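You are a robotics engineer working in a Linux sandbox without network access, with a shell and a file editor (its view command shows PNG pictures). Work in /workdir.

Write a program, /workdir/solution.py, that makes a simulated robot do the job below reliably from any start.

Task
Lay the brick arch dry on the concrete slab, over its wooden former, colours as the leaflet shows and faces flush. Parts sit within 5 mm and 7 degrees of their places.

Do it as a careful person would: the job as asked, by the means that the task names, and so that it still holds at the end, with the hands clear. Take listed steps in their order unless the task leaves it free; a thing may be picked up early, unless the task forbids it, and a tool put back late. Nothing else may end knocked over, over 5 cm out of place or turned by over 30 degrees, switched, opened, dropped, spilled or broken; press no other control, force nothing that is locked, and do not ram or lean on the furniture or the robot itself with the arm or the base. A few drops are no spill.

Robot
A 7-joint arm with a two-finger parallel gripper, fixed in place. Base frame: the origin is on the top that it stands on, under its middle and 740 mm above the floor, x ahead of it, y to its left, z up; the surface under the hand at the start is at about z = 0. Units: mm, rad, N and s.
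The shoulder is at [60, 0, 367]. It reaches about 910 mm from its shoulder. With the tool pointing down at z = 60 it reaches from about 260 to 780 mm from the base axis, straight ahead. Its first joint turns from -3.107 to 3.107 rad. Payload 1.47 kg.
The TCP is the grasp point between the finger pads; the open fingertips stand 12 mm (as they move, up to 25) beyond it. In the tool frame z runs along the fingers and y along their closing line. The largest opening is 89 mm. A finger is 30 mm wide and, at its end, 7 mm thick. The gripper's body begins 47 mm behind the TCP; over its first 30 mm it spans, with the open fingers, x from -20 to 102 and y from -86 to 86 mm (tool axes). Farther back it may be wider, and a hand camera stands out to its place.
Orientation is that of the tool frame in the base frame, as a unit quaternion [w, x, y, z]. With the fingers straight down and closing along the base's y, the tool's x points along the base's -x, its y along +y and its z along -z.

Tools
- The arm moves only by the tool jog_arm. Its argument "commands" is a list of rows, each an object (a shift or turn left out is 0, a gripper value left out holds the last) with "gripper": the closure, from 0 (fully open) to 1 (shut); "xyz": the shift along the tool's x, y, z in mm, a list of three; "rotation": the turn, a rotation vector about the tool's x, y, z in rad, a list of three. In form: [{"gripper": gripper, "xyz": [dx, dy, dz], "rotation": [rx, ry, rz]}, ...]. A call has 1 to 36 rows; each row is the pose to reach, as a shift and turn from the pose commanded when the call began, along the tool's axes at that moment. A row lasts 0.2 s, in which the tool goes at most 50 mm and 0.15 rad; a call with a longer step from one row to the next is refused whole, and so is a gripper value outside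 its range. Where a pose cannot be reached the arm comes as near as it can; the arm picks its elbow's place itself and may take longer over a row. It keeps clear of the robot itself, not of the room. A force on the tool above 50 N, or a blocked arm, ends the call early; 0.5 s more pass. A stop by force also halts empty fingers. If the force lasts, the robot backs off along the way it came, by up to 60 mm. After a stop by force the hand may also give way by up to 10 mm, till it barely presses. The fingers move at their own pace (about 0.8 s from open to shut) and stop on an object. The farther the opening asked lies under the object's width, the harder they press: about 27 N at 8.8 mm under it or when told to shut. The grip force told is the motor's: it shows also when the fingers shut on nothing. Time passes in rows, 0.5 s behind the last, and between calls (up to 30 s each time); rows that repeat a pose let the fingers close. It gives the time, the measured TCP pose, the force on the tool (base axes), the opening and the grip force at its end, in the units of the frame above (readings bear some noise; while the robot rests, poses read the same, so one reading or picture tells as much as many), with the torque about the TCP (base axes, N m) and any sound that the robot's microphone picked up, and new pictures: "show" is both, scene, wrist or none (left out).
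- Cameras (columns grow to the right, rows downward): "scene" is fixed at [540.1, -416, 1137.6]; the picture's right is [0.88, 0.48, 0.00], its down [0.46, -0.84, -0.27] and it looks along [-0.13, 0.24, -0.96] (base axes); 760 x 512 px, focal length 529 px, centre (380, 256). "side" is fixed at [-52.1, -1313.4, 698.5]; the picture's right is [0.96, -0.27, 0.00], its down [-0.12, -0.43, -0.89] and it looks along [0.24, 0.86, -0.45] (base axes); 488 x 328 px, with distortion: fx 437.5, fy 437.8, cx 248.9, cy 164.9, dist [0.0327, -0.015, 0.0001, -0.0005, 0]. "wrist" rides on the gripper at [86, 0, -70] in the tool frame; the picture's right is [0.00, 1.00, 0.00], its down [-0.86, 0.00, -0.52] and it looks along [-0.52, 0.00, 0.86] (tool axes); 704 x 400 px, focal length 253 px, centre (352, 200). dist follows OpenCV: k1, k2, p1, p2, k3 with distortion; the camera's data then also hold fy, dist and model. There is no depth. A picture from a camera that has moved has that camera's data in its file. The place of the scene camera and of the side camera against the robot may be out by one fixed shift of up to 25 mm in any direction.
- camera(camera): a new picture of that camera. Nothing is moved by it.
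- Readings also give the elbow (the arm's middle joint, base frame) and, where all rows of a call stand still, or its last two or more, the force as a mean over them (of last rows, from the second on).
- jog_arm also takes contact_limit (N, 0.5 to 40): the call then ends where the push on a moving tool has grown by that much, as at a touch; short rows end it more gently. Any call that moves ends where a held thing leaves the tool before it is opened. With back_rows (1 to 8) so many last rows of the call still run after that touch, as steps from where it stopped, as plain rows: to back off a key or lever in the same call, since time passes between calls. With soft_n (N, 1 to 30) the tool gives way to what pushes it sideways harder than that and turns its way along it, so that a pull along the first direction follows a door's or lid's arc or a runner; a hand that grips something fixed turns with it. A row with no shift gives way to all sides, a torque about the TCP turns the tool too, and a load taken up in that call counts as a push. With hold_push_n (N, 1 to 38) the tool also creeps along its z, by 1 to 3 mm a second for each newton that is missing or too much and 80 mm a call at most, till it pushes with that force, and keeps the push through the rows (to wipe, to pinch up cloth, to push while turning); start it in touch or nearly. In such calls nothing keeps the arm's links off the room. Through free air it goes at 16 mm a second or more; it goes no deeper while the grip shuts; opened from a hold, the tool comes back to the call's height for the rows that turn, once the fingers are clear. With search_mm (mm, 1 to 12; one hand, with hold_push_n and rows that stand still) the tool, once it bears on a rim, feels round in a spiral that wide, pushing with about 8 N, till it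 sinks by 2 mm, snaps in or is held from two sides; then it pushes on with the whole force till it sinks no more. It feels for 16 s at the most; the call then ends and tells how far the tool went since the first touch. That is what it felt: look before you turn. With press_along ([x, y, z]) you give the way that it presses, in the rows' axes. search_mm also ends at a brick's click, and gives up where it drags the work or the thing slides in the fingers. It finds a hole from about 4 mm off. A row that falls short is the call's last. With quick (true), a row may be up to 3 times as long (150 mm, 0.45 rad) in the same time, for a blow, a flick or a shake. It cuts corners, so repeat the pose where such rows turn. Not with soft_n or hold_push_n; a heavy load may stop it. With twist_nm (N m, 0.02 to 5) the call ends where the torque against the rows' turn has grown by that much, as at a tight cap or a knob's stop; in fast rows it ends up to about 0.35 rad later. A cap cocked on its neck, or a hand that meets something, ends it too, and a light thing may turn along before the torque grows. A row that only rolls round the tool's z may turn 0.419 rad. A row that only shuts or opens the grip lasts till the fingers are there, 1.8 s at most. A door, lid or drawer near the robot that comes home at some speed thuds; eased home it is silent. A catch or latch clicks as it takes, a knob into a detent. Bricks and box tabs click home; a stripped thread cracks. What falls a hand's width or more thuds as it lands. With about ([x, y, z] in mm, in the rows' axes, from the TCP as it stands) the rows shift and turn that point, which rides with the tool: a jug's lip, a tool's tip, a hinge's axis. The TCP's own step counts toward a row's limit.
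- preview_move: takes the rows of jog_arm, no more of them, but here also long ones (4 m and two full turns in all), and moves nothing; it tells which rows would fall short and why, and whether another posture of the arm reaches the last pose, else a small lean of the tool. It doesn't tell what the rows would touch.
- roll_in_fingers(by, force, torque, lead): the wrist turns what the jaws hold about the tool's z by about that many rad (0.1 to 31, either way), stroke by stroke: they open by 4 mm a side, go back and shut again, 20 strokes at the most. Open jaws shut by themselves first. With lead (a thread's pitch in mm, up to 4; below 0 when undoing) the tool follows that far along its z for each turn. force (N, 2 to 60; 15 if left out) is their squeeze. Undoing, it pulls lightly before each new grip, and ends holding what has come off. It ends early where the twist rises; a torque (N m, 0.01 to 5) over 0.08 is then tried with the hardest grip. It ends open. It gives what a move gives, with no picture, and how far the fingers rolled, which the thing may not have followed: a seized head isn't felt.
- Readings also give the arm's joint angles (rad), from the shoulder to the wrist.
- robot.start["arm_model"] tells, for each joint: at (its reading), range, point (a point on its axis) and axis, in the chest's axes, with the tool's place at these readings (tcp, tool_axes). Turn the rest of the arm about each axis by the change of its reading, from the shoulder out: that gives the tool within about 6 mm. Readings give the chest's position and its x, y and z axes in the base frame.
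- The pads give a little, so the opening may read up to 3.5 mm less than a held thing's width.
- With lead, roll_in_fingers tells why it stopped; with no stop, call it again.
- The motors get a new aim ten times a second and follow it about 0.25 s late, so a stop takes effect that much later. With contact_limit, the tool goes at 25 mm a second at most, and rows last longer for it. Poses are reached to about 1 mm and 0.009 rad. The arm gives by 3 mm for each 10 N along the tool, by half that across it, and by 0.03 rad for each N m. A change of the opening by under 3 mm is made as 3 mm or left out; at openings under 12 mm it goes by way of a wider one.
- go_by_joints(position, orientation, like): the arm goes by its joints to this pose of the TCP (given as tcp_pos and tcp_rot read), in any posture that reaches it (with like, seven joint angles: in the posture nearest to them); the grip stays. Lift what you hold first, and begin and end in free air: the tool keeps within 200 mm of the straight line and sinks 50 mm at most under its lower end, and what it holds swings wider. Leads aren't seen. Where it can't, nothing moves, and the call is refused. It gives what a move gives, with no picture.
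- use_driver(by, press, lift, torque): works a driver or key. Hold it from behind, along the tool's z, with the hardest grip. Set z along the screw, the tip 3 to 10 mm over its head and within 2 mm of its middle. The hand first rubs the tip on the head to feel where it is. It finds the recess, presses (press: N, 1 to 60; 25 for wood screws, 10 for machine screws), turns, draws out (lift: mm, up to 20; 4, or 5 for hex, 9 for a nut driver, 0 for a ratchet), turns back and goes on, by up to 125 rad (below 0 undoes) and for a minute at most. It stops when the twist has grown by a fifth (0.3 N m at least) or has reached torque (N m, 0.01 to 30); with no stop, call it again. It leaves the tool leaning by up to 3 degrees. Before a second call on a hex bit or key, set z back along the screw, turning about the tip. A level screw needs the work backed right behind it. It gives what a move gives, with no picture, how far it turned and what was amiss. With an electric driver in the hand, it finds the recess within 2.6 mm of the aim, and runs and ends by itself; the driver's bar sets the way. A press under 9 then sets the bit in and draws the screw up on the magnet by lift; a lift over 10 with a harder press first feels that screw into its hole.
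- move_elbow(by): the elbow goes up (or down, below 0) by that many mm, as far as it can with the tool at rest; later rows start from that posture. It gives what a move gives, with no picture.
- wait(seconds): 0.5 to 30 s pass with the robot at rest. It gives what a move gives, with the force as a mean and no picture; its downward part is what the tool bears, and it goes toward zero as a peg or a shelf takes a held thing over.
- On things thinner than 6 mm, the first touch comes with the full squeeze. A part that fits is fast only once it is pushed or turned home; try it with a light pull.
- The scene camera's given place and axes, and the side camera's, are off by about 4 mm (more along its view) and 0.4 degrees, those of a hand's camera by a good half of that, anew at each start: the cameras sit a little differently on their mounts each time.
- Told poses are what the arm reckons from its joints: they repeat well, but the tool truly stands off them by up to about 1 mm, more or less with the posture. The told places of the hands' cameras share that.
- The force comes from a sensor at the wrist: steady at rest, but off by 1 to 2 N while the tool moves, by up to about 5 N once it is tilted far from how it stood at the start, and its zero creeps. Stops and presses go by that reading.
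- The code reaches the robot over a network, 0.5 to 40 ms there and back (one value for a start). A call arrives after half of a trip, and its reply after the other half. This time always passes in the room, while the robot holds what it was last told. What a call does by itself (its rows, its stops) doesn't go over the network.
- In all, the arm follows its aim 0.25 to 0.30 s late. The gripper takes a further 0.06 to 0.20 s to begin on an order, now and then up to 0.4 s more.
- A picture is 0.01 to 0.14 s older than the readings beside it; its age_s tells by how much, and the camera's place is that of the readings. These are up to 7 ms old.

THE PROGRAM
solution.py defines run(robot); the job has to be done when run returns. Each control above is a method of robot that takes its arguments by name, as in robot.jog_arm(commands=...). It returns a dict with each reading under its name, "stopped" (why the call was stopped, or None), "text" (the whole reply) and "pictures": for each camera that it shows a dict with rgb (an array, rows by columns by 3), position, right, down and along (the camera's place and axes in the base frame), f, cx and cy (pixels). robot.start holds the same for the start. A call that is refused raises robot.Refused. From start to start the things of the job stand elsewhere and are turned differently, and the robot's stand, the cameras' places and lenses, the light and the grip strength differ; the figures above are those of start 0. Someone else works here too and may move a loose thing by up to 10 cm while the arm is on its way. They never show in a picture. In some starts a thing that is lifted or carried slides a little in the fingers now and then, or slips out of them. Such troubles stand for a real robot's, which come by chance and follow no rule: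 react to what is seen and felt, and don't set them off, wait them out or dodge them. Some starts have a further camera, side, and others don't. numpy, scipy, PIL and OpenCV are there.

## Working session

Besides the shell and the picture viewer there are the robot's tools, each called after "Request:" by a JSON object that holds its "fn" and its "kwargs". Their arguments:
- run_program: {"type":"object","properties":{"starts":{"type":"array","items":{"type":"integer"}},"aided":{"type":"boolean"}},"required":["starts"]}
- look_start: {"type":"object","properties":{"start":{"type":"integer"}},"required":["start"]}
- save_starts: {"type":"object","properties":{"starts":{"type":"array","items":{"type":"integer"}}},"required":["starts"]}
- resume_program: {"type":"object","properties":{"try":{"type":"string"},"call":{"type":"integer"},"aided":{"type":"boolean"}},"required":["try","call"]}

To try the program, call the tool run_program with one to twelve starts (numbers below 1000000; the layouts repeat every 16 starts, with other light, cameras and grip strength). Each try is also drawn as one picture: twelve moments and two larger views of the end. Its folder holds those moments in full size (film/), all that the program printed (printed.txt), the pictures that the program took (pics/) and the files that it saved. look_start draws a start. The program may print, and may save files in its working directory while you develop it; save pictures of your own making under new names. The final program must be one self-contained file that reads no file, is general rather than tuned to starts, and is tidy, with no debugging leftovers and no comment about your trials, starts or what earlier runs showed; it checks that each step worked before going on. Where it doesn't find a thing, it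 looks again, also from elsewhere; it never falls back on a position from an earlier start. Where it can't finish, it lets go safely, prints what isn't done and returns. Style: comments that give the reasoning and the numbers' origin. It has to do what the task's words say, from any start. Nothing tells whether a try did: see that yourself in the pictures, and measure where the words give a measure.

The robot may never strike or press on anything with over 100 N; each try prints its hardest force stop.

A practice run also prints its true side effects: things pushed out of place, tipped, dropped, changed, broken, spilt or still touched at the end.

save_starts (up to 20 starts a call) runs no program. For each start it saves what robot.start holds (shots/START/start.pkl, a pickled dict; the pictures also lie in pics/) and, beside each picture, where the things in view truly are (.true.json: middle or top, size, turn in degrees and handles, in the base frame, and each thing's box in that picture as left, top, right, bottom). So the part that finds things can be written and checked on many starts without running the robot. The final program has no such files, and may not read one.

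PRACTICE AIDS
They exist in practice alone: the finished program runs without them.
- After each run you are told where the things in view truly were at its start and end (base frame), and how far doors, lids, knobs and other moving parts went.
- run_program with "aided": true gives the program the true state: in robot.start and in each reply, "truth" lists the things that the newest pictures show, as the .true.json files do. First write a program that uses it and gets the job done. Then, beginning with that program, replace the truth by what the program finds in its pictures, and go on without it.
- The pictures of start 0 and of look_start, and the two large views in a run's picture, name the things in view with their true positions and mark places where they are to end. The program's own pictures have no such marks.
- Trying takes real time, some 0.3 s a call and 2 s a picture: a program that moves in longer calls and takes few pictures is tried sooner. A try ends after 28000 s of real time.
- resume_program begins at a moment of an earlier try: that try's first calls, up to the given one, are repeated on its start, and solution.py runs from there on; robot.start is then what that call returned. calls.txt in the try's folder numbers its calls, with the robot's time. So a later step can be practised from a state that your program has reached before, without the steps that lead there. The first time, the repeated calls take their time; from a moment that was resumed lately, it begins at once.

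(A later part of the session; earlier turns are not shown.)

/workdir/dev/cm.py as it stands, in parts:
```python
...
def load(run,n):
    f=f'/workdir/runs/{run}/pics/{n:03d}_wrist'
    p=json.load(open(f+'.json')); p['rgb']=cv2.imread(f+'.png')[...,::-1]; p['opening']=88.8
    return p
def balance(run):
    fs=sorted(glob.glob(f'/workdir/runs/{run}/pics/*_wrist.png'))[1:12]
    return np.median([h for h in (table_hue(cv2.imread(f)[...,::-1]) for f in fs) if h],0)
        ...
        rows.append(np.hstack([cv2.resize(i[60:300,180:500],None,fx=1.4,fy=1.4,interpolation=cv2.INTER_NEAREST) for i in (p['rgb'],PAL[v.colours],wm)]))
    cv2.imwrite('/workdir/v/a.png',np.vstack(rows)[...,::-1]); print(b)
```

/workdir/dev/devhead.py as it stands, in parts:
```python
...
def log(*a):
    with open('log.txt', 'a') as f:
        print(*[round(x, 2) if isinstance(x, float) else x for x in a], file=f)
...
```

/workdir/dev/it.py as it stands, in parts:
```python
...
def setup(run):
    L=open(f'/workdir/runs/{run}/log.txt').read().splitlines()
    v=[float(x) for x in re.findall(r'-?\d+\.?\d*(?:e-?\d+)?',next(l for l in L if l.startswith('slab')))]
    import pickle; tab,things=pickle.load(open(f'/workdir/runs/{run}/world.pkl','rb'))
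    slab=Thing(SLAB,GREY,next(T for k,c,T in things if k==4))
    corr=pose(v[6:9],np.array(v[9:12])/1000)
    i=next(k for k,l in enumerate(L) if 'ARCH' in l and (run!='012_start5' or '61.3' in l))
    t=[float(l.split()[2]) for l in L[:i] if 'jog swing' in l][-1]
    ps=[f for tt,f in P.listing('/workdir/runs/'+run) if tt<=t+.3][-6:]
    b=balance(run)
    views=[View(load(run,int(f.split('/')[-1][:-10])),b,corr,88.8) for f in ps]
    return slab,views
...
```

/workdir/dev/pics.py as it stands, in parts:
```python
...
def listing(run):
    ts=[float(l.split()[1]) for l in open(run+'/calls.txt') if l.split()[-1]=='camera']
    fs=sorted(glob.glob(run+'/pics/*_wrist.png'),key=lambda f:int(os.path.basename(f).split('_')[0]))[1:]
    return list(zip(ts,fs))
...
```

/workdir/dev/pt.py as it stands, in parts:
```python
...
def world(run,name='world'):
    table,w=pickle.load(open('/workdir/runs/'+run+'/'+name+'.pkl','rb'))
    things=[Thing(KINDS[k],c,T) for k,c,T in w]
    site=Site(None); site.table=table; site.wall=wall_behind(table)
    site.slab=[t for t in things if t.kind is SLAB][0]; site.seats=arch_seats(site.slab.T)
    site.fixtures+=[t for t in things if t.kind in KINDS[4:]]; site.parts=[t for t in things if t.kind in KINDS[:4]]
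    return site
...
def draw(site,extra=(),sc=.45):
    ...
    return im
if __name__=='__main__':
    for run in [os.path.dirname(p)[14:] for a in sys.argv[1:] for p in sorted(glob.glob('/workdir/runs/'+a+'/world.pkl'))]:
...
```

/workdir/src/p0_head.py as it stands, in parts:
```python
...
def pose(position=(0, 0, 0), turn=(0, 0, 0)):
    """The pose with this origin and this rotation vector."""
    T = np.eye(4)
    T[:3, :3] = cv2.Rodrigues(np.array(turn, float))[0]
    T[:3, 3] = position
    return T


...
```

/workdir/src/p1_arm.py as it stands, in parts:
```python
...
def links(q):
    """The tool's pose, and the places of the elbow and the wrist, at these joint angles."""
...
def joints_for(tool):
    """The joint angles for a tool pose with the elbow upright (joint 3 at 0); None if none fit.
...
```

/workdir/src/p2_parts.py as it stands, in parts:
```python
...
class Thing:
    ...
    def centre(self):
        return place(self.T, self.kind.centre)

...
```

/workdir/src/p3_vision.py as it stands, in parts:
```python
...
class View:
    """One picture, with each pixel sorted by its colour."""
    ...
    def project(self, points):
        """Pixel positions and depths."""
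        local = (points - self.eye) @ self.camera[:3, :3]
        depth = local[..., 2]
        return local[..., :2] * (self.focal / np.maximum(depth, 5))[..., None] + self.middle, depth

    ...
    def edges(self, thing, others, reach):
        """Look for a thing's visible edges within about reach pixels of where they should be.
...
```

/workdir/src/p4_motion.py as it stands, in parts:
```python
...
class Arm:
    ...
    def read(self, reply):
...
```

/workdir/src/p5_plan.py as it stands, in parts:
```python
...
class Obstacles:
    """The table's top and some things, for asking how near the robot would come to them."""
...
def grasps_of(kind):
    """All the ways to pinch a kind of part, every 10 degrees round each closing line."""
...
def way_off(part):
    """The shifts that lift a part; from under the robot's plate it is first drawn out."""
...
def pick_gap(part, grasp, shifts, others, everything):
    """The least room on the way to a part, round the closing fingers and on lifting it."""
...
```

Request:
{"fn": "run_program", "kwargs": {"starts": [4,6,7,8,9,10,11,12,13,14,15]}}

```text
start 4: the program ran to its end; ended at 1811 s after 1188 calls; force stops 0; side effects: none; picture: runs/013_start4/film.png
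truly, at the start (base frame, mm): wooden former middle [211.0, -198.0, 50.0], turned 43.0 degrees; red straight brick middle [575.0, -74.0, 15.0], turned 51.0 degrees; red straight brick middle [430.0, -204.0, 15.0], turned 103.0 degrees; beige straight brick middle [312.0, 64.0, 15.0], turned 45.0 degrees; beige straight brick middle [697.0, -11.0, 15.0], turned 131.0 degrees; red straight brick middle [196.0, -366.0, 15.0], turned -148.0 degrees; red straight brick middle [758.0, 70.0, 15.0], turned -2.0 degrees; beige wedge brick middle [304.0, -231.0, 20.0], turned 57.0 degrees; beige wedge brick middle [587.0, 222.0, 20.0], turned 50.0 degrees; red wedge brick middle [143.0, -305.0, 20.0], turned 48.0 degrees; red wedge brick middle [688.0, 334.0, 20.0], turned 60.0 degrees; beige wedge brick middle [260.0, -446.0, 33.0], turned 172.0 degrees; beige wedge brick middle [695.0, 150.0, 33.0], turned 12.0 degrees; red wedge brick middle [529.0, 306.0, 33.0], turned -148.0 degrees; red wedge brick middle [318.0, 177.0, 33.0], turned 176.0 degrees; grey keystone middle [696.0, 468.0, 42.0], turned -47.0 degrees
truly, at the end (base frame, mm): wooden former middle [211.0, -198.0, 50.0], turned 43.0 degrees; red straight brick middle [575.0, -74.0, 15.0], turned 51.0 degrees; red straight brick middle [430.0, -204.0, 15.0], turned 103.0 degrees; beige straight brick middle [312.0, 64.0, 15.0], turned 45.0 degrees; beige straight brick middle [697.0, -11.0, 15.0], turned 131.0 degrees; red straight brick middle [196.0, -366.0, 15.0], turned -148.0 degrees; red straight brick middle [-11.0, -376.0, 15.0], turned -146.0 degrees; beige wedge brick middle [304.0, -231.0, 20.0], turned 57.0 degrees; beige wedge brick middle [587.0, 222.0, 20.0], turned 50.0 degrees; red wedge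 brick middle [143.0, -305.0, 20.0], turned 48.0 degrees; red wedge brick middle [688.0, 334.0, 20.0], turned 60.0 degrees; beige wedge brick middle [260.0, -446.0, 33.0], turned 172.0 degrees; beige wedge brick middle [695.0, 150.0, 33.0], turned 12.0 degrees; red wedge brick middle [529.0, 306.0, 33.0], turned -148.0 degrees; red wedge brick middle [318.0, 177.0, 33.0], turned 176.0 degrees; grey keystone middle [696.0, 468.0, 42.0], turned -47.0 degrees
Stopped: too many attempts have failed.
Not laid: wooden former, red straight brick, red straight brick, beige straight brick, beige straight brick, red straight brick, red straight brick, beige wedge brick, beige wedge brick, red wedge brick, red wedge brick, beige wedge brick, beige wedge brick, red wedge brick, red wedge brick, grey keystone

start 6: the program ran to its end; ended at 670 s after 474 calls; force stops 0; side effects: none; picture: runs/013_start6/film.png
truly, at the start (base frame, mm): wooden former middle [151.0, -215.0, 87.0], turned 73.0 degrees; red straight brick middle [450.0, 85.0, 15.0], turned -147.0 degrees; red straight brick middle [416.0, 173.0, 15.0], turned -12.0 degrees; beige straight brick middle [421.0, -10.0, 15.0], turned -169.0 degrees; beige straight brick middle [487.0, 276.0, 15.0], turned 98.0 degrees; red straight brick middle [424.0, -169.0, 15.0], turned 104.0 degrees; red straight brick middle [327.0, 589.0, 15.0], turned -74.0 degrees; beige wedge brick middle [285.0, -134.0, 20.0], turned 84.0 degrees; beige wedge brick middle [300.0, 378.0, 20.0], turned 53.0 degrees; red wedge brick middle [316.0, -242.0, 20.0], turned 71.0 degrees; red wedge brick middle [299.0, 487.0, 20.0], turned 97.0 degrees; beige wedge brick middle [463.0, -291.0, 33.0], turned 132.0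 degrees; beige wedge brick middle [449.0, 382.0, 33.0], turned -76.0 degrees; red wedge brick middle [458.0, 523.0, 33.0], turned 5.0 degrees; red wedge brick middle [211.0, 484.0, 33.0], turned -69.0 degrees; grey keystone middle [172.0, 632.0, 42.0], turned -32.0 degrees
truly, at the end (base frame, mm): wooden former middle [305.0, 111.0, 109.0], turned -90.0 degrees; red straight brick middle [305.0, -11.0, 97.0], turned -90.0 degrees; red straight brick middle [305.0, 231.0, 97.0], turned 90.0 degrees; beige straight brick middle [305.0, 232.0, 67.0], turned 90.0 degrees; beige straight brick middle [305.0, -12.0, 67.0], turned 90.0 degrees; red straight brick middle [305.0, 232.0, 37.0], turned 90.0 degrees; red straight brick middle [306.0, -12.0, 37.0], turned -90.0 degrees; beige wedge brick middle [305.0, -8.0, 132.0], turned 90.0 degrees; beige wedge brick middle [305.0, 228.0, 132.0], turned 90.0 degrees; red wedge brick middle [306.0, 213.0, 171.0], turned -90.0 degrees; red wedge brick middle [305.0, 69.0, 222.0], turned -90.0 degrees; beige wedge brick middle [306.0, 187.0, 202.0], turned 90.0 degrees; beige wedge brick middle [306.0, 34.0, 201.0], turned -90.0 degrees; red wedge brick middle [306.0, 152.0, 222.0], turned -90.0 degrees; red wedge brick middle [306.0, 7.0, 170.0], turned -90.0 degrees; grey keystone middle [306.0, 112.0, 239.0], turned 90.0 degrees
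The arch is laid.

start 7: the program ran to its end; ended at 396 s after 265 calls; force stops 0; side effects: none; picture: runs/013_start7/film.png
truly, at the start (base frame, mm): wooden former middle [194.0, -248.0, 87.0], turned -73.0 degrees; red straight brick middle [204.0, 213.0, 15.0], turned -166.0 degrees; red straight brick middle [103.0, 252.0, 15.0], turned -167.0 degrees; beige straight brick middle [436.0, 147.0, 15.0], turned -103.0 degrees; beige straight brick middle [423.0, 616.0, 15.0], turned 26.0 degrees; red straight brick middle [477.0, -47.0, 15.0], turned 173.0 degrees; red straight brick middle [205.0, 458.0, 15.0], turned -69.0 degrees; beige wedge brick middle [257.0, -60.0, 20.0], turned 106.0 degrees; beige wedge brick middle [435.0, 388.0, 20.0], turned 69.0 degrees; red wedge brick middle [416.0, -200.0, 20.0], turned 94.0 degrees; red wedge brick middle [331.0, 578.0, 20.0], turned 91.0 degrees; beige wedge brick middle [384.0, -76.0, 33.0], turned 106.0 degrees; beige wedge brick middle [354.0, 411.0, 33.0], turned -98.0 degrees; red wedge brick middle [404.0, 490.0, 33.0], turned 86.0 degrees; red wedge brick middle [494.0, 498.0, 33.0], turned -111.0 degrees; grey keystone middle [396.0, 713.0, 42.0], turned 2.0 degrees
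truly, at the end (base frame, mm): wooden former middle [305.0, 210.0, 109.0], turned 90.0 degrees; red straight brick middle [305.0, 332.0, 97.0], turned -90.0 degrees; red straight brick middle [103.0, 252.0, 15.0], turned -167.0 degrees; beige straight brick middle [306.0, 332.0, 67.0], turned -90.0 degrees; beige straight brick middle [305.0, 88.0, 67.0], turned 90.0 degrees; red straight brick middle [304.0, 332.0, 37.0], turned -90.0 degrees; red straight brick middle [305.0, 88.0, 37.0], turned 90.0 degrees; beige wedge brick middle [257.0, -60.0, 20.0], turned 106.0 degrees; beige wedge brick middle [435.0, 388.0, 20.0], turned 69.0 degrees; red wedge brick middle [416.0, -200.0, 20.0], turned 94.0 degrees; red wedge brick middle [331.0, 578.0, 20.0], turned 91.0 degrees; beige wedge brick middle [384.0, -76.0, 33.0], turned 106.0 degrees; beige wedge brick middle [354.0, 411.0, 33.0], turned -98.0 degrees; red wedge brick middle [404.0, 490.0, 33.0], turned 86.0 degrees; red wedge brick middle [494.0, 498.0, 33.0], turned -111.0 degrees; grey keystone middle [396.0, 713.0, 42.0], turned 2.0 degrees
Stopped: there is no way to bring a red straight brick.
Not laid: red straight brick, beige wedge brick, beige wedge brick, red wedge brick, red wedge brick, beige wedge brick, beige wedge brick, red wedge brick, red wedge brick, grey keystone

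start 8: the program ran to its end; ended at 310 s after 207 calls; force stops 0; side effects: none; picture: runs/013_start8/film.png
truly, at the start (base frame, mm): wooden former middle [216.0, -206.0, 87.0], turned -92.0 degrees; red straight brick middle [471.0, 183.0, 15.0], turned 99.0 degrees; red straight brick middle [453.0, 332.0, 15.0], turned 78.0 degrees; beige straight brick middle [420.0, 34.0, 15.0], turned 173.0 degrees; beige straight brick middle [506.0, 685.0, 15.0], turned 96.0 degrees; red straight brick middle [452.0, -105.0, 15.0], turned 129.0 degrees; red straight brick middle [210.0, 472.0, 15.0], turned 21.0 degrees; beige wedge brick middle [206.0, 33.0, 20.0], turned 84.0 degrees; beige wedge brick middle [349.0, 489.0, 20.0], turned 54.0 degrees; red wedge brick middle [322.0, -122.0, 20.0], turned 102.0 degrees; red wedge brick middle [373.0, 608.0, 20.0], turned 92.0 degrees; beige wedge brick middle [392.0, 114.0, 33.0], turned 21.0 degrees; beige wedge brick middle [454.0, 502.0, 33.0], turned -123.0 degrees; red wedge brick middle [154.0, 265.0, 33.0], turned 78.0 degrees; red wedge brick middle [412.0, 726.0, 33.0], turned -172.0 degrees; grey keystone middle [213.0, 615.0, 42.0], turned 98.0 degrees
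truly, at the end (base frame, mm): wooden former middle [305.0, 210.0, 109.0], turned 90.0 degrees; red straight brick middle [306.0, 88.0, 37.0], turned -90.0 degrees; red straight brick middle [453.0, 332.0, 15.0], turned 78.0 degrees; beige straight brick middle [306.0, 331.0, 67.0], turned -90.0 degrees; beige straight brick middle [506.0, 685.0, 15.0], turned 96.0 degrees; red straight brick middle [306.0, 331.0, 37.0], turned -90.0 degrees; red straight brick middle [210.0, 472.0, 15.0], turned 21.0 degrees; beige wedge brick middle [207.0, -365.0, 20.0], turned -68.0 degrees; beige wedge brick middle [349.0, 489.0, 20.0], turned 54.0 degrees; red wedge brick middle [322.0, -122.0, 20.0], turned 102.0 degrees; red wedge brick middle [373.0, 608.0, 20.0], turned 92.0 degrees; beige wedge brick middle [392.0, 114.0, 33.0], turned 21.0 degrees; beige wedge brick middle [332.0, -288.0, 33.0], turned 43.0 degrees; red wedge brick middle [154.0, 265.0, 33.0], turned 78.0 degrees; red wedge brick middle [412.0, 726.0, 33.0], turned -172.0 degrees; grey keystone middle [213.0, 615.0, 42.0], turned 98.0 degrees
Stopped: there is no way to bring a beige straight brick.
Not laid: beige straight brick, red straight brick, red straight brick, beige wedge brick, beige wedge brick, red wedge brick, red wedge brick, beige wedge brick, beige wedge brick, red wedge brick, red wedge brick, grey keystone

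start 9: the program ran to its end; ended at 698 s after 512 calls; force stops 0; side effects: none; picture: runs/013_start9/film.png
truly, at the start (base frame, mm): wooden former middle [110.0, -314.0, 87.0], turned 90.0 degrees; red straight brick middle [437.0, 66.0, 15.0], turned -85.0 degrees; red straight brick middle [441.0, 183.0, 15.0], turned -20.0 degrees; beige straight brick middle [442.0, -33.0, 15.0], turned -21.0 degrees; beige straight brick middle [382.0, 435.0, 15.0], turned 54.0 degrees; red straight brick middle [425.0, -164.0, 15.0], turned 128.0 degrees; red straight brick middle [475.0, 426.0, 15.0], turned 3.0 degrees; beige wedge brick middle [340.0, -138.0, 20.0], turned 89.0 degrees; beige wedge brick middle [392.0, 319.0, 20.0], turned 60.0 degrees; red wedge brick middle [210.0, -308.0, 20.0], turned 94.0 degrees; red wedge brick middle [368.0, 541.0, 20.0], turned 97.0 degrees; beige wedge brick middle [517.0, -163.0, 33.0], turned -77.0 degrees; beige wedge brick middle [449.0, 628.0, 33.0], turned -73.0 degrees; red wedge brick middle [229.0, 553.0, 33.0], turned -130.0 degrees; red wedge brick middle [189.0, 353.0, 33.0], turned -36.0 degrees; grey keystone middle [246.0, 458.0, 42.0], turned 151.0 degrees
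truly, at the end (base frame, mm): wooden former middle [305.0, 110.0, 109.0], turned -90.0 degrees; red straight brick middle [306.0, -12.0, 37.0], turned -90.0 degrees; red straight brick middle [305.0, 231.0, 37.0], turned 90.0 degrees; beige straight brick middle [304.0, -12.0, 67.0], turned -90.0 degrees; beige straight brick middle [304.0, 231.0, 67.0], turned 90.0 degrees; red straight brick middle [305.0, -12.0, 97.0], turned -90.0 degrees; red straight brick middle [304.0, 231.0, 97.0], turned 90.0 degrees; beige wedge brick middle [305.0, -8.0, 132.0], turned 90.0 degrees; beige wedge brick middle [304.0, 227.0, 132.0], turned 90.0 degrees; red wedge brick middle [305.0, 213.0, 170.0], turned -90.0 degrees; red wedge brick middle [306.0, 7.0, 170.0], turned -90.0 degrees; beige wedge brick middle [305.0, 186.0, 202.0], turned 90.0 degrees; beige wedge brick middle [306.0, 33.0, 202.0], turned 90.0 degrees; red wedge brick middle [305.0, 149.0, 223.0], turned 90.0 degrees; red wedge brick middle [305.0, 68.0, 222.0], turned -90.0 degrees; grey keystone middle [305.0, 108.0, 239.0], turned 90.0 degrees
The arch is laid.

start 10: the program ran to its end; ended at 679 s after 487 calls; force stops 0; side effects: none; picture: runs/013_start10/film.png
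truly, at the start (base frame, mm): wooden former middle [84.0, -223.0, 87.0], turned 38.0 degrees; red straight brick middle [395.0, -181.0, 15.0], turned 108.0 degrees; red straight brick middle [357.0, 86.0, 15.0], turned 131.0 degrees; beige straight brick middle [541.0, -123.0, 15.0], turned 127.0 degrees; beige straight brick middle [350.0, -328.0, 15.0], turned 174.0 degrees; red straight brick middle [199.0, -397.0, 15.0], turned 168.0 degrees; red straight brick middle [668.0, -35.0, 15.0], turned -16.0 degrees; beige wedge brick middle [219.0, -279.0, 20.0], turned 32.0 degrees; beige wedge brick middle [489.0, 197.0, 20.0], turned 61.0 degrees; red wedge brick middle [113.0, -351.0, 20.0], turned 65.0 degrees; red wedge brick middle [722.0, 147.0, 20.0], turned 30.0 degrees; beige wedge brick middle [156.0, -505.0, 33.0], turned 162.0 degrees; beige wedge brick middle [794.0, 96.0, 33.0], turned -171.0 degrees; red wedge brick middle [554.0, 99.0, 33.0], turned -158.0 degrees; red wedge brick middle [567.0, 288.0, 33.0], turned 68.0 degrees; grey keystone middle [710.0, 257.0, 42.0], turned -53.0 degrees
truly, at the end (base frame, mm): wooden former middle [364.0, -67.0, 109.0], turned 45.0 degrees; red straight brick middle [278.0, -154.0, 97.0], turned 45.0 degrees; red straight brick middle [450.0, 19.0, 37.0], turned 45.0 degrees; beige straight brick middle [278.0, -153.0, 67.0], turned 45.0 degrees; beige straight brick middle [450.0, 18.0, 67.0], turned 45.0 degrees; red straight brick middle [278.0, -153.0, 37.0], turned 45.0 degrees; red straight brick middle [450.0, 18.0, 97.0], turned -135.0 degrees; beige wedge brick middle [447.0, 15.0, 132.0], turned -135.0 degrees; beige wedge brick middle [281.0, -151.0, 132.0], turned -135.0 degrees; red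 wedge brick middle [436.0, 5.0, 170.0], turned -135.0 degrees; red wedge brick middle [335.0, -96.0, 222.0], turned -135.0 degrees; beige wedge brick middle [417.0, -13.0, 202.0], turned -135.0 degrees; beige wedge brick middle [310.0, -122.0, 202.0], turned 45.0 degrees; red wedge brick middle [291.0, -140.0, 170.0], turned -135.0 degrees; red wedge brick middle [393.0, -38.0, 222.0], turned -135.0 degrees; grey keystone middle [364.0, -67.0, 239.0], turned 45.0 degrees
The arch is laid.

start 11: the program ran to its end; ended at 515 s after 549 calls; force stops 0; side effects: none; picture: runs/013_start11/film.png
truly, at the start (base frame, mm): wooden former middle [222.0, -183.0, 87.0], turned -81.0 degrees; red straight brick middle [513.0, 408.0, 15.0], turned 77.0 degrees; red straight brick middle [443.0, 237.0, 15.0], turned 169.0 degrees; beige straight brick middle [494.0, -197.0, 15.0], turned -64.0 degrees; beige straight brick middle [401.0, 366.0, 15.0], turned 179.0 degrees; red straight brick middle [399.0, -67.0, 15.0], turned 15.0 degrees; red straight brick middle [486.0, 535.0, 15.0], turned -135.0 degrees; beige wedge brick middle [308.0, -66.0, 20.0], turned 82.0 degrees; beige wedge brick middle [380.0, 494.0, 20.0], turned 75.0 degrees; red wedge brick middle [351.0, -167.0, 20.0], turned 68.0 degrees; red wedge brick middle [323.0, 630.0, 20.0], turned 56.0 degrees; beige wedge brick middle [518.0, -32.0, 33.0], turned 13.0 degrees; beige wedge brick middle [249.0, 464.0, 33.0], turned 70.0 degrees; red wedge brick middle [150.0, 485.0, 33.0], turned 57.0 degrees; red wedge brick middle [205.0, 687.0, 33.0], turned -68.0 degrees; grey keystone middle [153.0, 269.0, 42.0], turned 128.0 degrees
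truly, at the end (base frame, mm): wooden former middle [305.0, 210.0, 109.0], turned -90.0 degrees; red straight brick middle [304.0, 90.0, 37.0], turned -90.0 degrees; red straight brick middle [305.0, 90.0, 97.0], turned 90.0 degrees; beige straight brick middle [305.0, 89.0, 67.0], turned -90.0 degrees; beige straight brick middle [305.0, 331.0, 67.0], turned 90.0 degrees; red straight brick middle [305.0, 331.0, 97.0], turned 90.0 degrees; red straight brick middle [305.0, 331.0, 37.0], turned 90.0 degrees; beige wedge brick middle [305.0, 94.0, 132.0], turned 90.0 degrees; beige wedge brick middle [305.0, 327.0, 132.0], turned 90.0 degrees; red wedge brick middle [305.0, 313.0, 171.0], turned -90.0 degrees; red wedge brick middle [305.0, 108.0, 171.0], turned -90.0 degrees; beige wedge brick middle [430.0, -378.0, 33.0], turned -13.0 degrees; beige wedge brick middle [249.0, 464.0, 33.0], turned 70.0 degrees; red wedge brick middle [150.0, 485.0, 33.0], turned 57.0 degrees; red wedge brick middle [205.0, 687.0, 33.0], turned -68.0 degrees; grey keystone middle [153.0, 269.0, 42.0], turned 128.0 degrees
Stopped: too many attempts have failed.
Not laid: beige wedge brick, beige wedge brick, red wedge brick, red wedge brick, grey keystone

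start 12: the program ran to its end; ended at 1190 s after 1058 calls; force stops 0; side effects: none; picture: runs/013_start12/film.png
truly, at the start (base frame, mm): wooden former middle [163.0, -233.0, 87.0], turned -75.0 degrees; red straight brick middle [485.0, 44.0, 15.0], turned 78.0 degrees; red straight brick middle [469.0, 186.0, 15.0], turned -139.0 degrees; beige straight brick middle [487.0, -88.0, 15.0], turned -95.0 degrees; beige straight brick middle [439.0, 391.0, 15.0], turned 115.0 degrees; red straight brick middle [432.0, -337.0, 15.0], turned -98.0 degrees; red straight brick middle [491.0, 572.0, 15.0], turned -82.0 degrees; beige wedge brick middle [361.0, -177.0, 20.0], turned 101.0 degrees; beige wedge brick middle [268.0, 338.0, 20.0], turned 87.0 degrees; red wedge brick middle [282.0, -288.0, 20.0], turned 63.0 degrees; red wedge brick middle [354.0, 496.0, 20.0], turned 91.0 degrees; beige wedge brick middle [486.0, -195.0, 33.0], turned 40.0 degrees; beige wedge brick middle [331.0, 650.0, 33.0], turned 30.0 degrees; red wedge brick middle [172.0, 512.0, 33.0], turned -166.0 degrees; red wedge brick middle [202.0, 651.0, 33.0], turned -123.0 degrees; grey keystone middle [186.0, 379.0, 42.0], turned -27.0 degrees
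truly, at the end (base frame, mm): wooden former middle [305.0, 111.0, 109.0], turned -90.0 degrees; red straight brick middle [296.0, -17.0, 97.0], turned 102.0 degrees; red straight brick middle [305.0, 232.0, 37.0], turned -90.0 degrees; beige straight brick middle [305.0, 232.0, 67.0], turned -90.0 degrees; beige straight brick middle [305.0, -11.0, 67.0], turned -91.0 degrees; red straight brick middle [305.0, 232.0, 97.0], turned -90.0 degrees; red straight brick middle [304.0, -10.0, 37.0], turned -90.0 degrees; beige wedge brick middle [187.0, -231.0, 20.0], turned -22.0 degrees; beige wedge brick middle [268.0, 338.0, 20.0], turned 87.0 degrees; red wedge brick middle [282.0, -288.0, 20.0], turned 63.0 degrees; red wedge brick middle [354.0, 496.0, 20.0], turned 91.0 degrees; beige wedge brick middle [486.0, -195.0, 33.0], turned 40.0 degrees; beige wedge brick middle [331.0, 650.0, 33.0], turned 30.0 degrees; red wedge brick middle [172.0, 512.0, 33.0], turned -166.0 degrees; red wedge brick middle [202.0, 651.0, 33.0], turned -123.0 degrees; grey keystone middle [186.0, 379.0, 42.0], turned -27.0 degrees
Stopped: too many attempts have failed.
Not laid: beige straight brick, red straight brick, beige wedge brick, beige wedge brick, red wedge brick, red wedge brick, beige wedge brick, beige wedge brick, red wedge brick, red wedge brick, grey keystone

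start 13: the program ran to its end; ended at 774 s after 550 calls; force stops 0; side effects: none; picture: runs/013_start13/film.png
truly, at the start (base frame, mm): wooden former middle [390.0, -156.0, 87.0], turned -139.0 degrees; red straight brick middle [514.0, -157.0, 15.0], turned 127.0 degrees; red straight brick middle [412.0, 162.0, 15.0], turned 94.0 degrees; beige straight brick middle [448.0, -244.0, 15.0], turned 176.0 degrees; beige straight brick middle [613.0, -31.0, 15.0], turned 88.0 degrees; red straight brick middle [101.0, -417.0, 15.0], turned 127.0 degrees; red straight brick middle [762.0, 407.0, 15.0], turned -73.0 degrees; beige wedge brick middle [210.0, -113.0, 20.0], turned 69.0 degrees; beige wedge brick middle [641.0, 94.0, 20.0], turned 66.0 degrees; red wedge brick middle [146.0, -263.0, 20.0], turned 61.0 degrees; red wedge brick middle [705.0, 331.0, 20.0], turned 43.0 degrees; beige wedge brick middle [307.0, -340.0, 33.0], turned 79.0 degrees; beige wedge brick middle [504.0, 210.0, 33.0], turned 89.0 degrees; red wedge brick middle [533.0, 310.0, 33.0], turned 118.0 degrees; red wedge brick middle [670.0, 212.0, 33.0], turned -80.0 degrees; grey keystone middle [775.0, 198.0, 42.0], turned -136.0 degrees
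truly, at the end (base frame, mm): wooden former middle [435.0, 3.0, 109.0], turned -135.0 degrees; red straight brick middle [520.0, 88.0, 37.0], turned -135.0 degrees; red straight brick middle [349.0, -82.0, 97.0], turned -135.0 degrees; beige straight brick middle [349.0, -82.0, 67.0], turned 45.0 degrees; beige straight brick middle [521.0, 89.0, 67.0], turned 45.0 degrees; red straight brick middle [350.0, -82.0, 37.0], turned 45.0 degrees; red straight brick middle [521.0, 90.0, 97.0], turned 45.0 degrees; beige wedge brick middle [353.0, -80.0, 132.0], turned 45.0 degrees; beige wedge brick middle [519.0, 86.0, 132.0], turned 45.0 degrees; red wedge brick middle [363.0, -70.0, 171.0], turned 45.0 degrees; red wedge brick middle [508.0, 74.0, 170.0], turned 45.0 degrees; beige wedge brick middle [489.0, 57.0, 202.0], turned -135.0 degrees; beige wedge brick middle [382.0, -52.0, 202.0], turned 45.0 degrees; red wedge brick middle [407.0, -27.0, 223.0], turned 45.0 degrees; red wedge brick middle [464.0, 32.0, 222.0], turned 45.0 degrees; grey keystone middle [436.0, 4.0, 239.0], turned -135.0 degrees
The arch is laid.

start 14: the program ran to its end; ended at 758 s after 554 calls; force stops 0; side effects: none; picture: runs/013_start14/film.png
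truly, at the start (base frame, mm): wooden former middle [411.0, -91.0, 87.0], turned -89.0 degrees; red straight brick middle [491.0, 260.0, 15.0], turned 152.0 degrees; red straight brick middle [164.0, 251.0, 15.0], turned 170.0 degrees; beige straight brick middle [401.0, 96.0, 15.0], turned 98.0 degrees; beige straight brick middle [490.0, 140.0, 15.0], turned -63.0 degrees; red straight brick middle [463.0, -287.0, 15.0], turned 62.0 degrees; red straight brick middle [474.0, 370.0, 15.0], turned -19.0 degrees; beige wedge brick middle [263.0, -17.0, 20.0], turned 59.0 degrees; beige wedge brick middle [383.0, 433.0, 20.0], turned 73.0 degrees; red wedge brick middle [234.0, -209.0, 20.0], turned 58.0 degrees; red wedge brick middle [406.0, 618.0, 20.0], turned 89.0 degrees; beige wedge brick middle [500.0, -113.0, 33.0], turned 111.0 degrees; beige wedge brick middle [476.0, 502.0, 33.0], turned 30.0 degrees; red wedge brick middle [138.0, 344.0, 33.0], turned 21.0 degrees; red wedge brick middle [276.0, 496.0, 33.0], turned 102.0 degrees; grey keystone middle [168.0, 713.0, 42.0], turned 143.0 degrees
truly, at the end (base frame, mm): wooden former middle [305.0, 210.0, 109.0], turned 90.0 degrees; red straight brick middle [305.0, 331.0, 97.0], turned -89.0 degrees; red straight brick middle [306.0, 88.0, 97.0], turned 90.0 degrees; beige straight brick middle [306.0, 89.0, 67.0], turned 90.0 degrees; beige straight brick middle [305.0, 331.0, 67.0], turned -90.0 degrees; red straight brick middle [305.0, 331.0, 37.0], turned 89.0 degrees; red straight brick middle [305.0, 87.0, 37.0], turned -90.0 degrees; beige wedge brick middle [306.0, 133.0, 201.0], turned 90.0 degrees; beige wedge brick middle [305.0, 328.0, 132.0], turned 90.0 degrees; red wedge brick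 middle [305.0, 313.0, 170.0], turned -90.0 degrees; red wedge brick middle [306.0, 107.0, 170.0], turned -90.0 degrees; beige wedge brick middle [306.0, 90.0, 132.0], turned -90.0 degrees; beige wedge brick middle [305.0, 287.0, 202.0], turned 90.0 degrees; red wedge brick middle [305.0, 251.0, 222.0], turned 90.0 degrees; red wedge brick middle [305.0, 168.0, 222.0], turned 90.0 degrees; grey keystone middle [306.0, 208.0, 239.0], turned 90.0 degrees
The arch is laid.

start 15: the program ran to its end; ended at 725 s after 508 calls; force stops 0; side effects: none; picture: runs/013_start15/film.png
truly, at the start (base frame, mm): wooden former middle [150.0, -479.0, 87.0], turned 26.0 degrees; red straight brick middle [405.0, -174.0, 15.0], turned -78.0 degrees; red straight brick middle [528.0, -161.0, 15.0], turned -82.0 degrees; beige straight brick middle [310.0, -303.0, 15.0], turned -56.0 degrees; beige straight brick middle [611.0, -32.0, 15.0], turned -2.0 degrees; red straight brick middle [273.0, -391.0, 15.0], turned 28.0 degrees; red straight brick middle [664.0, 58.0, 15.0], turned -47.0 degrees; beige wedge brick middle [136.0, -236.0, 20.0], turned 74.0 degrees; beige wedge brick middle [571.0, 128.0, 20.0], turned 27.0 degrees; red wedge brick middle [118.0, -369.0, 20.0], turned 45.0 degrees; red wedge brick middle [714.0, 170.0, 20.0], turned 73.0 degrees; beige wedge brick middle [-57.0, -287.0, 33.0], turned -75.0 degrees; beige wedge brick middle [716.0, -14.0, 33.0], turned -41.0 degrees; red wedge brick middle [474.0, 233.0, 33.0], turned -98.0 degrees; red wedge brick middle [804.0, 145.0, 33.0], turned 47.0 degrees; grey keystone middle [616.0, 270.0, 42.0], turned 10.0 degrees
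truly, at the end (base frame, mm): wooden former middle [365.0, -67.0, 109.0], turned 45.0 degrees; red straight brick middle [278.0, -154.0, 97.0], turned -135.0 degrees; red straight brick middle [450.0, 20.0, 37.0], turned 45.0 degrees; beige straight brick middle [450.0, 19.0, 67.0], turned 45.0 degrees; beige straight brick middle [279.0, -153.0, 67.0], turned -135.0 degrees; red straight brick middle [278.0, -153.0, 37.0], turned 45.0 degrees; red straight brick middle [450.0, 19.0, 97.0], turned -135.0 degrees; beige wedge brick middle [281.0, -150.0, 132.0], turned 45.0 degrees; beige wedge brick middle [447.0, 16.0, 132.0], turned 45.0 degrees; red wedge brick middle [437.0, 6.0, 171.0], turned -135.0 degrees; red wedge brick middle [336.0, -97.0, 222.0], turned 45.0 degrees; beige wedge brick middle [419.0, -13.0, 202.0], turned 45.0 degrees; beige wedge brick middle [311.0, -121.0, 202.0], turned -135.0 degrees; red wedge brick middle [292.0, -140.0, 170.0], turned -135.0 degrees; red wedge brick middle [394.0, -38.0, 223.0], turned 45.0 degrees; grey keystone middle [365.0, -66.0, 239.0], turned 45.0 degrees
The arch is laid.
```

```bash
cd /workdir; python3 dev/summ.py '013*' 9 | cut -c1-330
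```

```text
013_start4 moves 56 real 1901 worst [] 0@124:aside 0@134:found15 0@154:found16 0@164:found15 0@187:found16 0@198:found15 0@221:found16 0@232:found15 0@251:found16 110
013_start6 moves 16 real 834 worst (2.8, 2.7) 15@670:ARCH 1
013_start7 moves 9 real 536 worst [] 0@114:aside 3@246:MISHAP 3@249:gone 3@249:found16 4@322:aside 5
013_start8 moves 7 real 438 worst [] 0@121:aside 4@299:aside 2
013_start9 moves 18 real 869 worst (2.5, 1.4) 1@158:NO 1@159:DROPPED 1@177:found16 9@452:NO 9@452:MISHAP 15@698:ARCH 6
013_start10 moves 17 real 862 worst (1.4, 1.9) 14@591:aside 15@679:ARCH 2
013_start11 moves 12 real 746 worst [] 11@492:REFUSED 11@494:REFUSED 11@494:REFUSED 11@494:REFUSED 11@494:REFUSED 11@494:REFUSED 11@494:REFUSED 11@494:REFUSED 11@494:REFUSED 102
013_start12 moves 59 real 1337 worst (414.6, 92.1) 3@219:DROPPED 3@231:ARCH 3@231:found16 7@391:DROPPED 7@408:ARCH 7@408:found16 6@422:NO 6@422:DROPPED 6@448:ARCH 58
013_start13 moves 19 real 916 worst (2.1, 4.5) 0@125:aside 6@392:aside 6@428:aside 15@774:ARCH 4
013_start14 moves 20 real 939 worst (2.8, 2.2) 2@173:MISHAP 2@176:gone 2@176:found16 4@281:aside 6@385:aside 8@477:slide(2mm,3d,m0.96) 9@543:ARCH 15@758:ARCH 8
013_start15 moves 18 real 894 worst (2.4, 1.8) 5@281:MISHAP 5@284:gone 5@284:found16 8@397:slide(3mm,2d,m0.97) 14@629:aside 15@725:ARCH 6
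```

```bash
cd /workdir && grep -n -m1 -B3 -A3 "preview" runs/013_start4/log.txt | cut -c1-420; echo; grep -n -m1 -B3 -A3 "preview\|REFUSED\|NO ROUTE" runs/013_start11/log.txt | cut -c1-420; tail -12 runs/013_start11/log.txt | cut -c1-160
```

```text
380-    jog 487.9 7 [512.7 -32.5 100.9] err [ 0.41 -0.24 -0.14] 3.65 F [-0.7 -1.1 -3. ] w 50.0 elb 126 
381-    jog 490.3 9 [512.7 -32.2 279.8] err [ 0.2   0.18 -0.2 ] 1.44 F [-0.7 -0.7 -3. ] w 50.0 elb 190 
382-    jog 491.6 3 [511.7 -32.  310.3] err [-0.9   0.29  0.3 ] 0.72 F [-0.7 -0.7 -3. ] w 50.0 elb 200 
383:  REFUSED [-1.23  0.62  1.55  1.91  2.37 -0.95  0.35] [-0.49  0.39  1.03  1.99  1.51 -0.18  1.11] it found no way there; nothing moved
384-  held [ 0.16 -0.46 -0.34] [-0.01 -0.15 -0.11] match 0.93
385-    jog swing 493.6 [ 421.3 -356.9  208. ] err [-0.2  -0.61 -0.04] 7.28 jerr 0.06 w 50.0 
386-  REFUSED [-1.27  0.28  0.74  2.3   1.66 -0.29  0.89] [-1.37 -0.05  0.    2.72  0.84  0.34  1.55] it found no way there; nothing moved
  held [ 0.01 -0.01  0.01] [-0.   -0.    0.05] match 0.94
  REFUSED [-1.27  0.28  0.74  2.3   1.66 -0.29  0.89] [-1.37 -0.05  0.    2.72  0.86  0.34  1.53] it found no way there; nothing moved
  held [-0.01  0.01 -0.  ] [-0.01 -0.01 -0.02] match 0.92
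  REFUSED [-1.27  0.28  0.74  2.3   1.66 -0.29  0.89] [-1.37 -0.05  0.    2.72  0.86  0.34  1.53] it found no way there; nothing moved
  held [ 0.01 -0.   -0.  ] [0.03 0.01 0.  ] match 0.95
  REFUSED [-1.27  0.28  0.74  2.3   1.66 -0.29  0.89] [-1.37 -0.05  0.    2.72  0.86  0.34  1.53] it found no way there; nothing moved
  held [-0.   -0.    0.01] [-0.02 -0.02  0.02] match 0.93
  REFUSED [-1.27  0.28  0.74  2.3   1.66 -0.29  0.89] [-1.37 -0.05  0.    2.72  0.85  0.34  1.53] it found no way there; nothing moved
    jog 510.1 12 [ 421.8 -357.2   57.4] err [ 0.4  -0.61 57.4 ] 4.1 F [ 0.1  0.1 -3.6] w 50.0 elb 122 stopped in row 8: the force on the tool changed by as much
    jog 511.9 1 [ 421.6 -356.8   56.9] err [-0.2  0.4 -0.5] 1.96 F [ 0.  -1.  -0.1] w 64.8 elb 123 
    jog 515.2 5 [ 421.3 -356.2  116.2] err [-0.4   0.8  -0.95] 0.98 F [-0.4  0.1 -1.2] w 64.3 elb 97 
end 540.46 54.72
```

```bash
cd /workdir && sed -n 370,380p runs/013_start11/log.txt | cut -c1-150; cd dev; cat > t1.py <<'E'
from pt import *
for q in ([-1.23,0.62,1.55,1.91,2.37,-0.95,0.35],[-0.49,0.39,1.03,1.99,1.51,-0.18,1.11],[-1.27,0.28,0.74,2.3,1.66,-0.29,0.89],[-1.37,-0.05,0.,2.72,0.84,0.34,1.55]):
    T,e,w=links(np.array(q)); print(T[:3,3],T[:3,2],T[:3,0],e,w,joints_for(T))
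E
python3 t1.py; cd ..; grep -v "^    jog" runs/013_start4/log.txt | sed -n 4,22p | cut -c1-190; python3 - <<'E'
import glob,re
for f in sorted(glob.glob('/workdir/runs/013*/log.txt')):
    e=[int(x) for x in re.findall(r'elb (\d+)',open(f).read())]; print(f[14:-8],max(e),sum(x>60 for x in e),end=' | ')
E
```

```text
  drift [-0.72 -0.02  0.1 ] [ 0.1   0.01 -0.37] 0.98
  LAID [(10, array([ 0.16,  0.02, -1.15]), 0.9)]
MOVE 11 beige wedge brick [518.69 -30.76  36.1 ] -> [304.9  288.55 204.34] cost 0.32 w 50.0 lean 20 20 real 407.08
    jog 475.5 1 [305.3 130.2 255.3] err [-0.11 -0.24 -0.3 ] 2.67 F [ 0.3  0.  -0.9] w 68.4 elb 7 
    jog swing 478.1 [485.6 -38.  219.8] err [ 0.06  0.56 -0.21] 3.32 jerr 0.01 w 68.4 
    jog 480.4 5 [485.4 -38.8 126.9] err [-0.13 -0.25  0.29] 2.58 F [-0.6 -0.9 -0.5] w 68.4 elb 10 
  refit beige wedge brick [518.84 -30.7   35.72] moved [ 0.15  0.05 -0.38] 0.16 match 0.96 0.96 0.96 True
    jog 481.4 2 [490.5 -37.4 112.2] err [-0.05 -0.    0.12] 2.08 F [-0.4 -0.8 -0.3] w 68.4 elb 19 
    jog 484.8 5 [512.5 -32.6  51.1] err [ 0.21 -0.34  0.06] 2.08 F [-0.6 -0.8 -0.6] w 68.4 elb 57 
    jog 485.9 1 [512.4 -32.6  51. ] err [ 0.   -0.17 -0.07] 1.04 F [ 0.1 -0.5 -0.4] w 50.0 elb 57 
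    jog 487.9 7 [512.7 -32.5 100.9] err [ 0.41 -0.24 -0.14] 3.65 F [-0.7 -1.1 -3. ] w 50.0 elb 126 
[512.7  -31.05 311.  ] [ 0.33  0.08 -0.94] [-0.91 -0.21 -0.34] [ 166.67 -143.75  604.83] [489.34 -10.38 567.35] [-0.1  -0.24  0.    2.46  0.2   0.6   2.66]
[662.22 201.41 336.41] [ 0.69  0.4  -0.6 ] [-0.38 -0.5  -0.78] [201.53 -24.48 627.72] [462.15 171.13 496.85] [ 0.07  0.33  0.    1.95 -1.53 -0.36 -2.14]
[ 420.92 -356.1   207.21] [ 0.4  -0.4  -0.83] [-0.9   0.01 -0.44] [ 128.84 -102.44  637.88] [ 377.19 -204.24  411.44] [-0.75  0.15  0.    2.57  0.13 -0.17  2.37]
[ 142.23 -364.23  159.27] [ 0.29 -0.18 -0.94] [-0.8   0.5  -0.34] [ 67.54 -37.03 662.26] [ 112.34 -257.16  392.35] [-1.37 -0.05  0.    2.72  0.84  0.34  1.55]
MOVE 0 red straight brick [758.96  70.21  15.07] -> [ -10. -376.   15.] cost 0.64 w 50.0 lean 0 0 real 9983.78
  refit red straight brick [758.21  70.25  14.81] moved [-0.74  0.04 -0.26] 0.03 match 0.96 0.95 0.95 True
  held [-1.73 -0.06  0.97] [ 0.03 -0.93  0.08] match 0.94
  slid? [0.13 0.12] match 0.96 0.96
  slid? [0.17 0.24] match 0.97 0.97
  at [ 0.42  0.31 -0.48] 0.08 F [0.1 0.  0. ]
  outcome seated
  refit red straight brick [ -10.39 -376.23   14.71] moved [-0.47 -0.75  0.19] 0.15 match 0.96 0.95 0.95 True
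  LAID []
MOVE 0 wooden former [ 219.02 -207.64   51.3 ] -> [435.71   3.88 123.49] cost 2.23 w 44.0 lean 73 0 real 40.67
  refit wooden former [ 220.48 -209.23   52.63] moved [ 1.46 -1.59  1.33] 2.53 match 0.38 0.92 0.97 False
found 15 missing wooden former
found 16 missing
MOVE 0 wooden former [ 220.62 -205.71   51.4 ] -> [435.71   3.88 123.49] cost 2.23 w 44.0 lean 73 0 real 71.53
  refit wooden former [ 223.95 -209.47   51.46] moved [ 3.34 -3.76  0.05] 5.69 match 0.47 0.97 0.97 False
found 15 missing wooden former
found 16 missing
MOVE 0 wooden former [ 220.52 -205.83   51.4 ] -> [435.71   3.88 123.49] cost 2.23 w 44.0 lean 73 0 real 106.51
  refit wooden former [ 223.51 -208.27   53.09] moved [ 2.99 -2.45  1.69] 3.93 match 0.45 0.97 0.97 False
013_start10 27 0 | 013_start11 200 6 | 013_start12 26 0 | 013_start13 30 0 | 013_start14 26 0 | 013_start15 246 4 | 013_start4 13 0 | 013_start6 63 3 | 013_start7 36 0 | 013_start8 10 0 | 013_start9 52 0 | 
```

```bash
cd /workdir/dev && cat > ov.py <<'E'
# ov.py run state t [t..]: the wrist pictures at these robot times with the dumped state's edges drawn in
import re; from pt import *; import pics as P; from cm import load,balance
def view_at(run,t,opening=88.8):
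    L=open(f'/workdir/runs/{run}/log.txt').read().splitlines()
    v=[float(x) for x in re.findall(r'-?\d+\.?\d*(?:e-?\d+)?',next(l for l in L if l.startswith('slab')))]
    f=min(P.listing('/workdir/runs/'+run),key=lambda p:abs(p[0]-t))[1]
    return View(load(run,int(f.split('/')[-1][:-10])),balance(run),pose(v[6:9],np.array(v[9:12])/1000),opening)
def overlay(v,things,vis,sc=1):
    im=cv2.resize(v.rgb.astype(np.uint8)[...,::-1],None,fx=sc,fy=sc)
    for t in things:
        p,_,off,c,_=v.edges(t,vis,2)
        for (x,y),o,cc in zip((v.project(p)[0]+.5)*sc,off,c): cv2.circle(im,(int(x),int(y)),1,(0,255,0) if abs(o)<1.3 and cc>8 else (255,0,255),-1)
    return im
if __name__=='__main__':
    run=sys.argv[1]; s=world(run,sys.argv[2]); ims=[overlay(view_at(run,float(t)),s.parts,s.visible) for t in sys.argv[3:]]
    ims+=[ims[0]*0]*(len(ims)%2*(len(ims)>1))
    cv2.imwrite('/workdir/v/a.png',np.vstack([np.hstack(ims[k:k+2]) for k in range(0,len(ims),2)]))
E
ls ../runs/013_start4/*.pkl | head -4; grep -n -B3 "refit wooden" ../runs/013_start4/log.txt | head -4 | cut -c1-120; python3 ov.py 013_start4 state124 133.9 140
```

```text
../runs/013_start4/last.pkl
../runs/013_start4/state1013.pkl
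../runs/013_start4/state1044.pkl
../runs/013_start4/state1076.pkl
69-    jog swing 131.1 [ 149.5 -396.2  140.6] err [0.43 0.4  0.01] 3.87 jerr 0.01 w 61.2 
70-    jog swing 133.2 [ 297.2 -314.6  159.9] err [ 0.1   0.06 -0.11] 4.1 jerr 0.01 w 61.2 
71-    jog 134.5 4 [ 296.7 -314.4   91.2] err [-0.4   0.27 -0.55] 3.55 F [-1.1 -0.1  1.1] w 61.2 elb 1 
72:  refit wooden former [ 220.48 -209.23   52.63] moved [ 1.46 -1.59  1.33] 2.53 match 0.38 0.92 0.97 False
```

View /workdir/v/a.png

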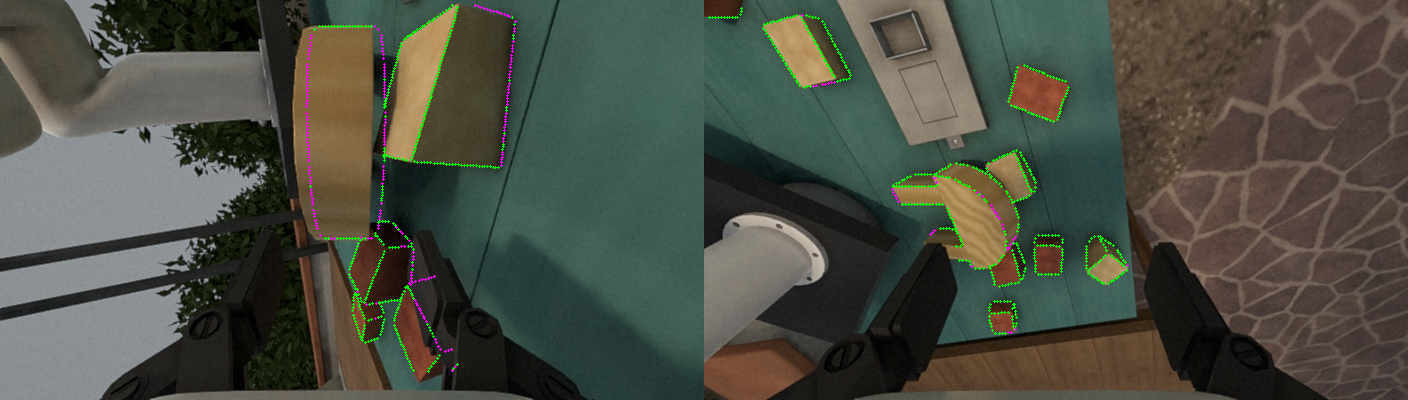

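```bash
cd /workdir/dev && cat > why.py <<'E'
from pt import *
import collections
def why(part,things,maxlean=76):
    rest=[t for t in things if t is not part]; o,e=Obstacles(rest),Obstacles(rest+[part]); sh=way_off(part); best=[]
    for g in grasps_of(part.kind):
        lean=np.degrees(np.arccos(-(part.T@g.T)[2,2]*.99999))
        if lean<maxlean:
            v=[]
            for x in pick_gap(part,g,sh,o,e):
                v.append(x)
                if x<-8: break
            best.append((min(v),int(np.argmin(v)),round(lean),round(g.width),round(g.bearing,2),(part.T@g.T)[:3,0].round(1),np.round(v[:5])))
    best.sort(key=lambda b:-b[0]); print(part.centre,part.T[2,:3],sh,sum(b[0]>2.5 for b in best))
    seen=set()
    for b in best:
        k=(b[2],b[3],tuple(b[5]))
        if k not in seen and len(seen)<5: seen.add(k); print('  ',round(b[0],1),*b[1:])
def near(s,xy): return min(s.parts,key=lambda p:np.linalg.norm(p.centre[:2]-xy))
if __name__=='__main__':
    s=world('013_start7','last'); p=near(s,[103,252]); why(p,s.obstacles); why(p,[s.wall]+s.fixtures)
    s8=world('013_start8','last'); p=near(s8,[506,685]); why(p,s8.obstacles); why(p,[s8.wall]+s8.fixtures)
    cv2.imwrite('/workdir/v/a.png',np.hstack([draw(s)[:,80:480],draw(s8)[:,80:480]]))
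E
python3 why.py
```

```text
[103.76 251.87  14.94] [0. 0. 1.] [array([ 0., 10.,  5.]), array([ 0., 10., 50.])] 0
   -0.5 0 0 68 0.43 [-0.2  1.  -0. ] [-0. -0. 40. 40. 40.]
   -1 2 20 68 0.51 [ 0.2 -0.9  0.3] [ 4.  4. -1. -1. -1.]
   -1 2 30 68 0.43 [ 0.2 -0.8  0.5] [ 7.  7. -1. -1. -1.]
   -3.2 1 30 50 0.71 [-0.8 -0.2  0.5] [-2. -3. -1. 20. 31.]
   -3.5 0 10 68 0.46 [ 0.2 -1.   0.2] [-3. -3. -1. 40. 40.]
[103.76 251.87  14.94] [0. 0. 1.] [array([ 0., 10.,  5.]), array([ 0., 10., 50.])] 0
   -0.5 0 0 68 0.43 [-0.2  1.  -0. ] [-0. -0. 40. 40. 40.]
   -1 2 20 68 0.51 [ 0.2 -0.9  0.3] [ 4.  4. -1. -1. -1.]
   -1 2 30 68 0.43 [ 0.2 -0.8  0.5] [ 7.  7. -1. -1. -1.]
   -1 2 60 50 0.71 [-0.5 -0.1  0.9] [ 0.  2. -1. -1. -1.]
   -2.1 8 50 50 0.69 [-0.6 -0.1  0.8] [-0.  2. -1. 40. 40.]
[506.43 685.03  14.88] [-0.  0.  1.] [array([ 0.,  0., 50.])] 0
   -1 2 40 68 0.43 [ 0.8  0.1 -0.6] [ 3.  3. -1. -1. -1.]
   -1 2 30 68 0.54 [ 0.9  0.1 -0.5] [ 5.  9. -1. -1. -1.]
   -1 2 20 68 0.51 [ 0.9  0.1 -0.3] [ 7.  9. -1. -1. -1.]
   -1 2 10 68 0.49 [ 1.   0.1 -0.2] [ 9.  9. -1. -1. -1.]
   -1 2 0 68 0.43 [1.  0.1 0. ] [12.  9. -1. -1. -1.]
[506.43 685.03  14.88] [-0.  0.  1.] [array([ 0.,  0., 50.])] 0
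   -1 2 40 68 0.43 [ 0.8  0.1 -0.6] [ 3.  3. -1. -1. -1.]
   -1 2 30 68 0.54 [ 0.9  0.1 -0.5] [ 5.  9. -1. -1. -1.]
   -1 2 20 68 0.51 [ 0.9  0.1 -0.3] [ 7.  9. -1. -1. -1.]
   -1 2 10 68 0.49 [ 1.   0.1 -0.2] [ 9.  9. -1. -1. -1.]
   -1 2 0 68 0.43 [1.  0.1 0. ] [12.  9. -1. -1. -1.]
```

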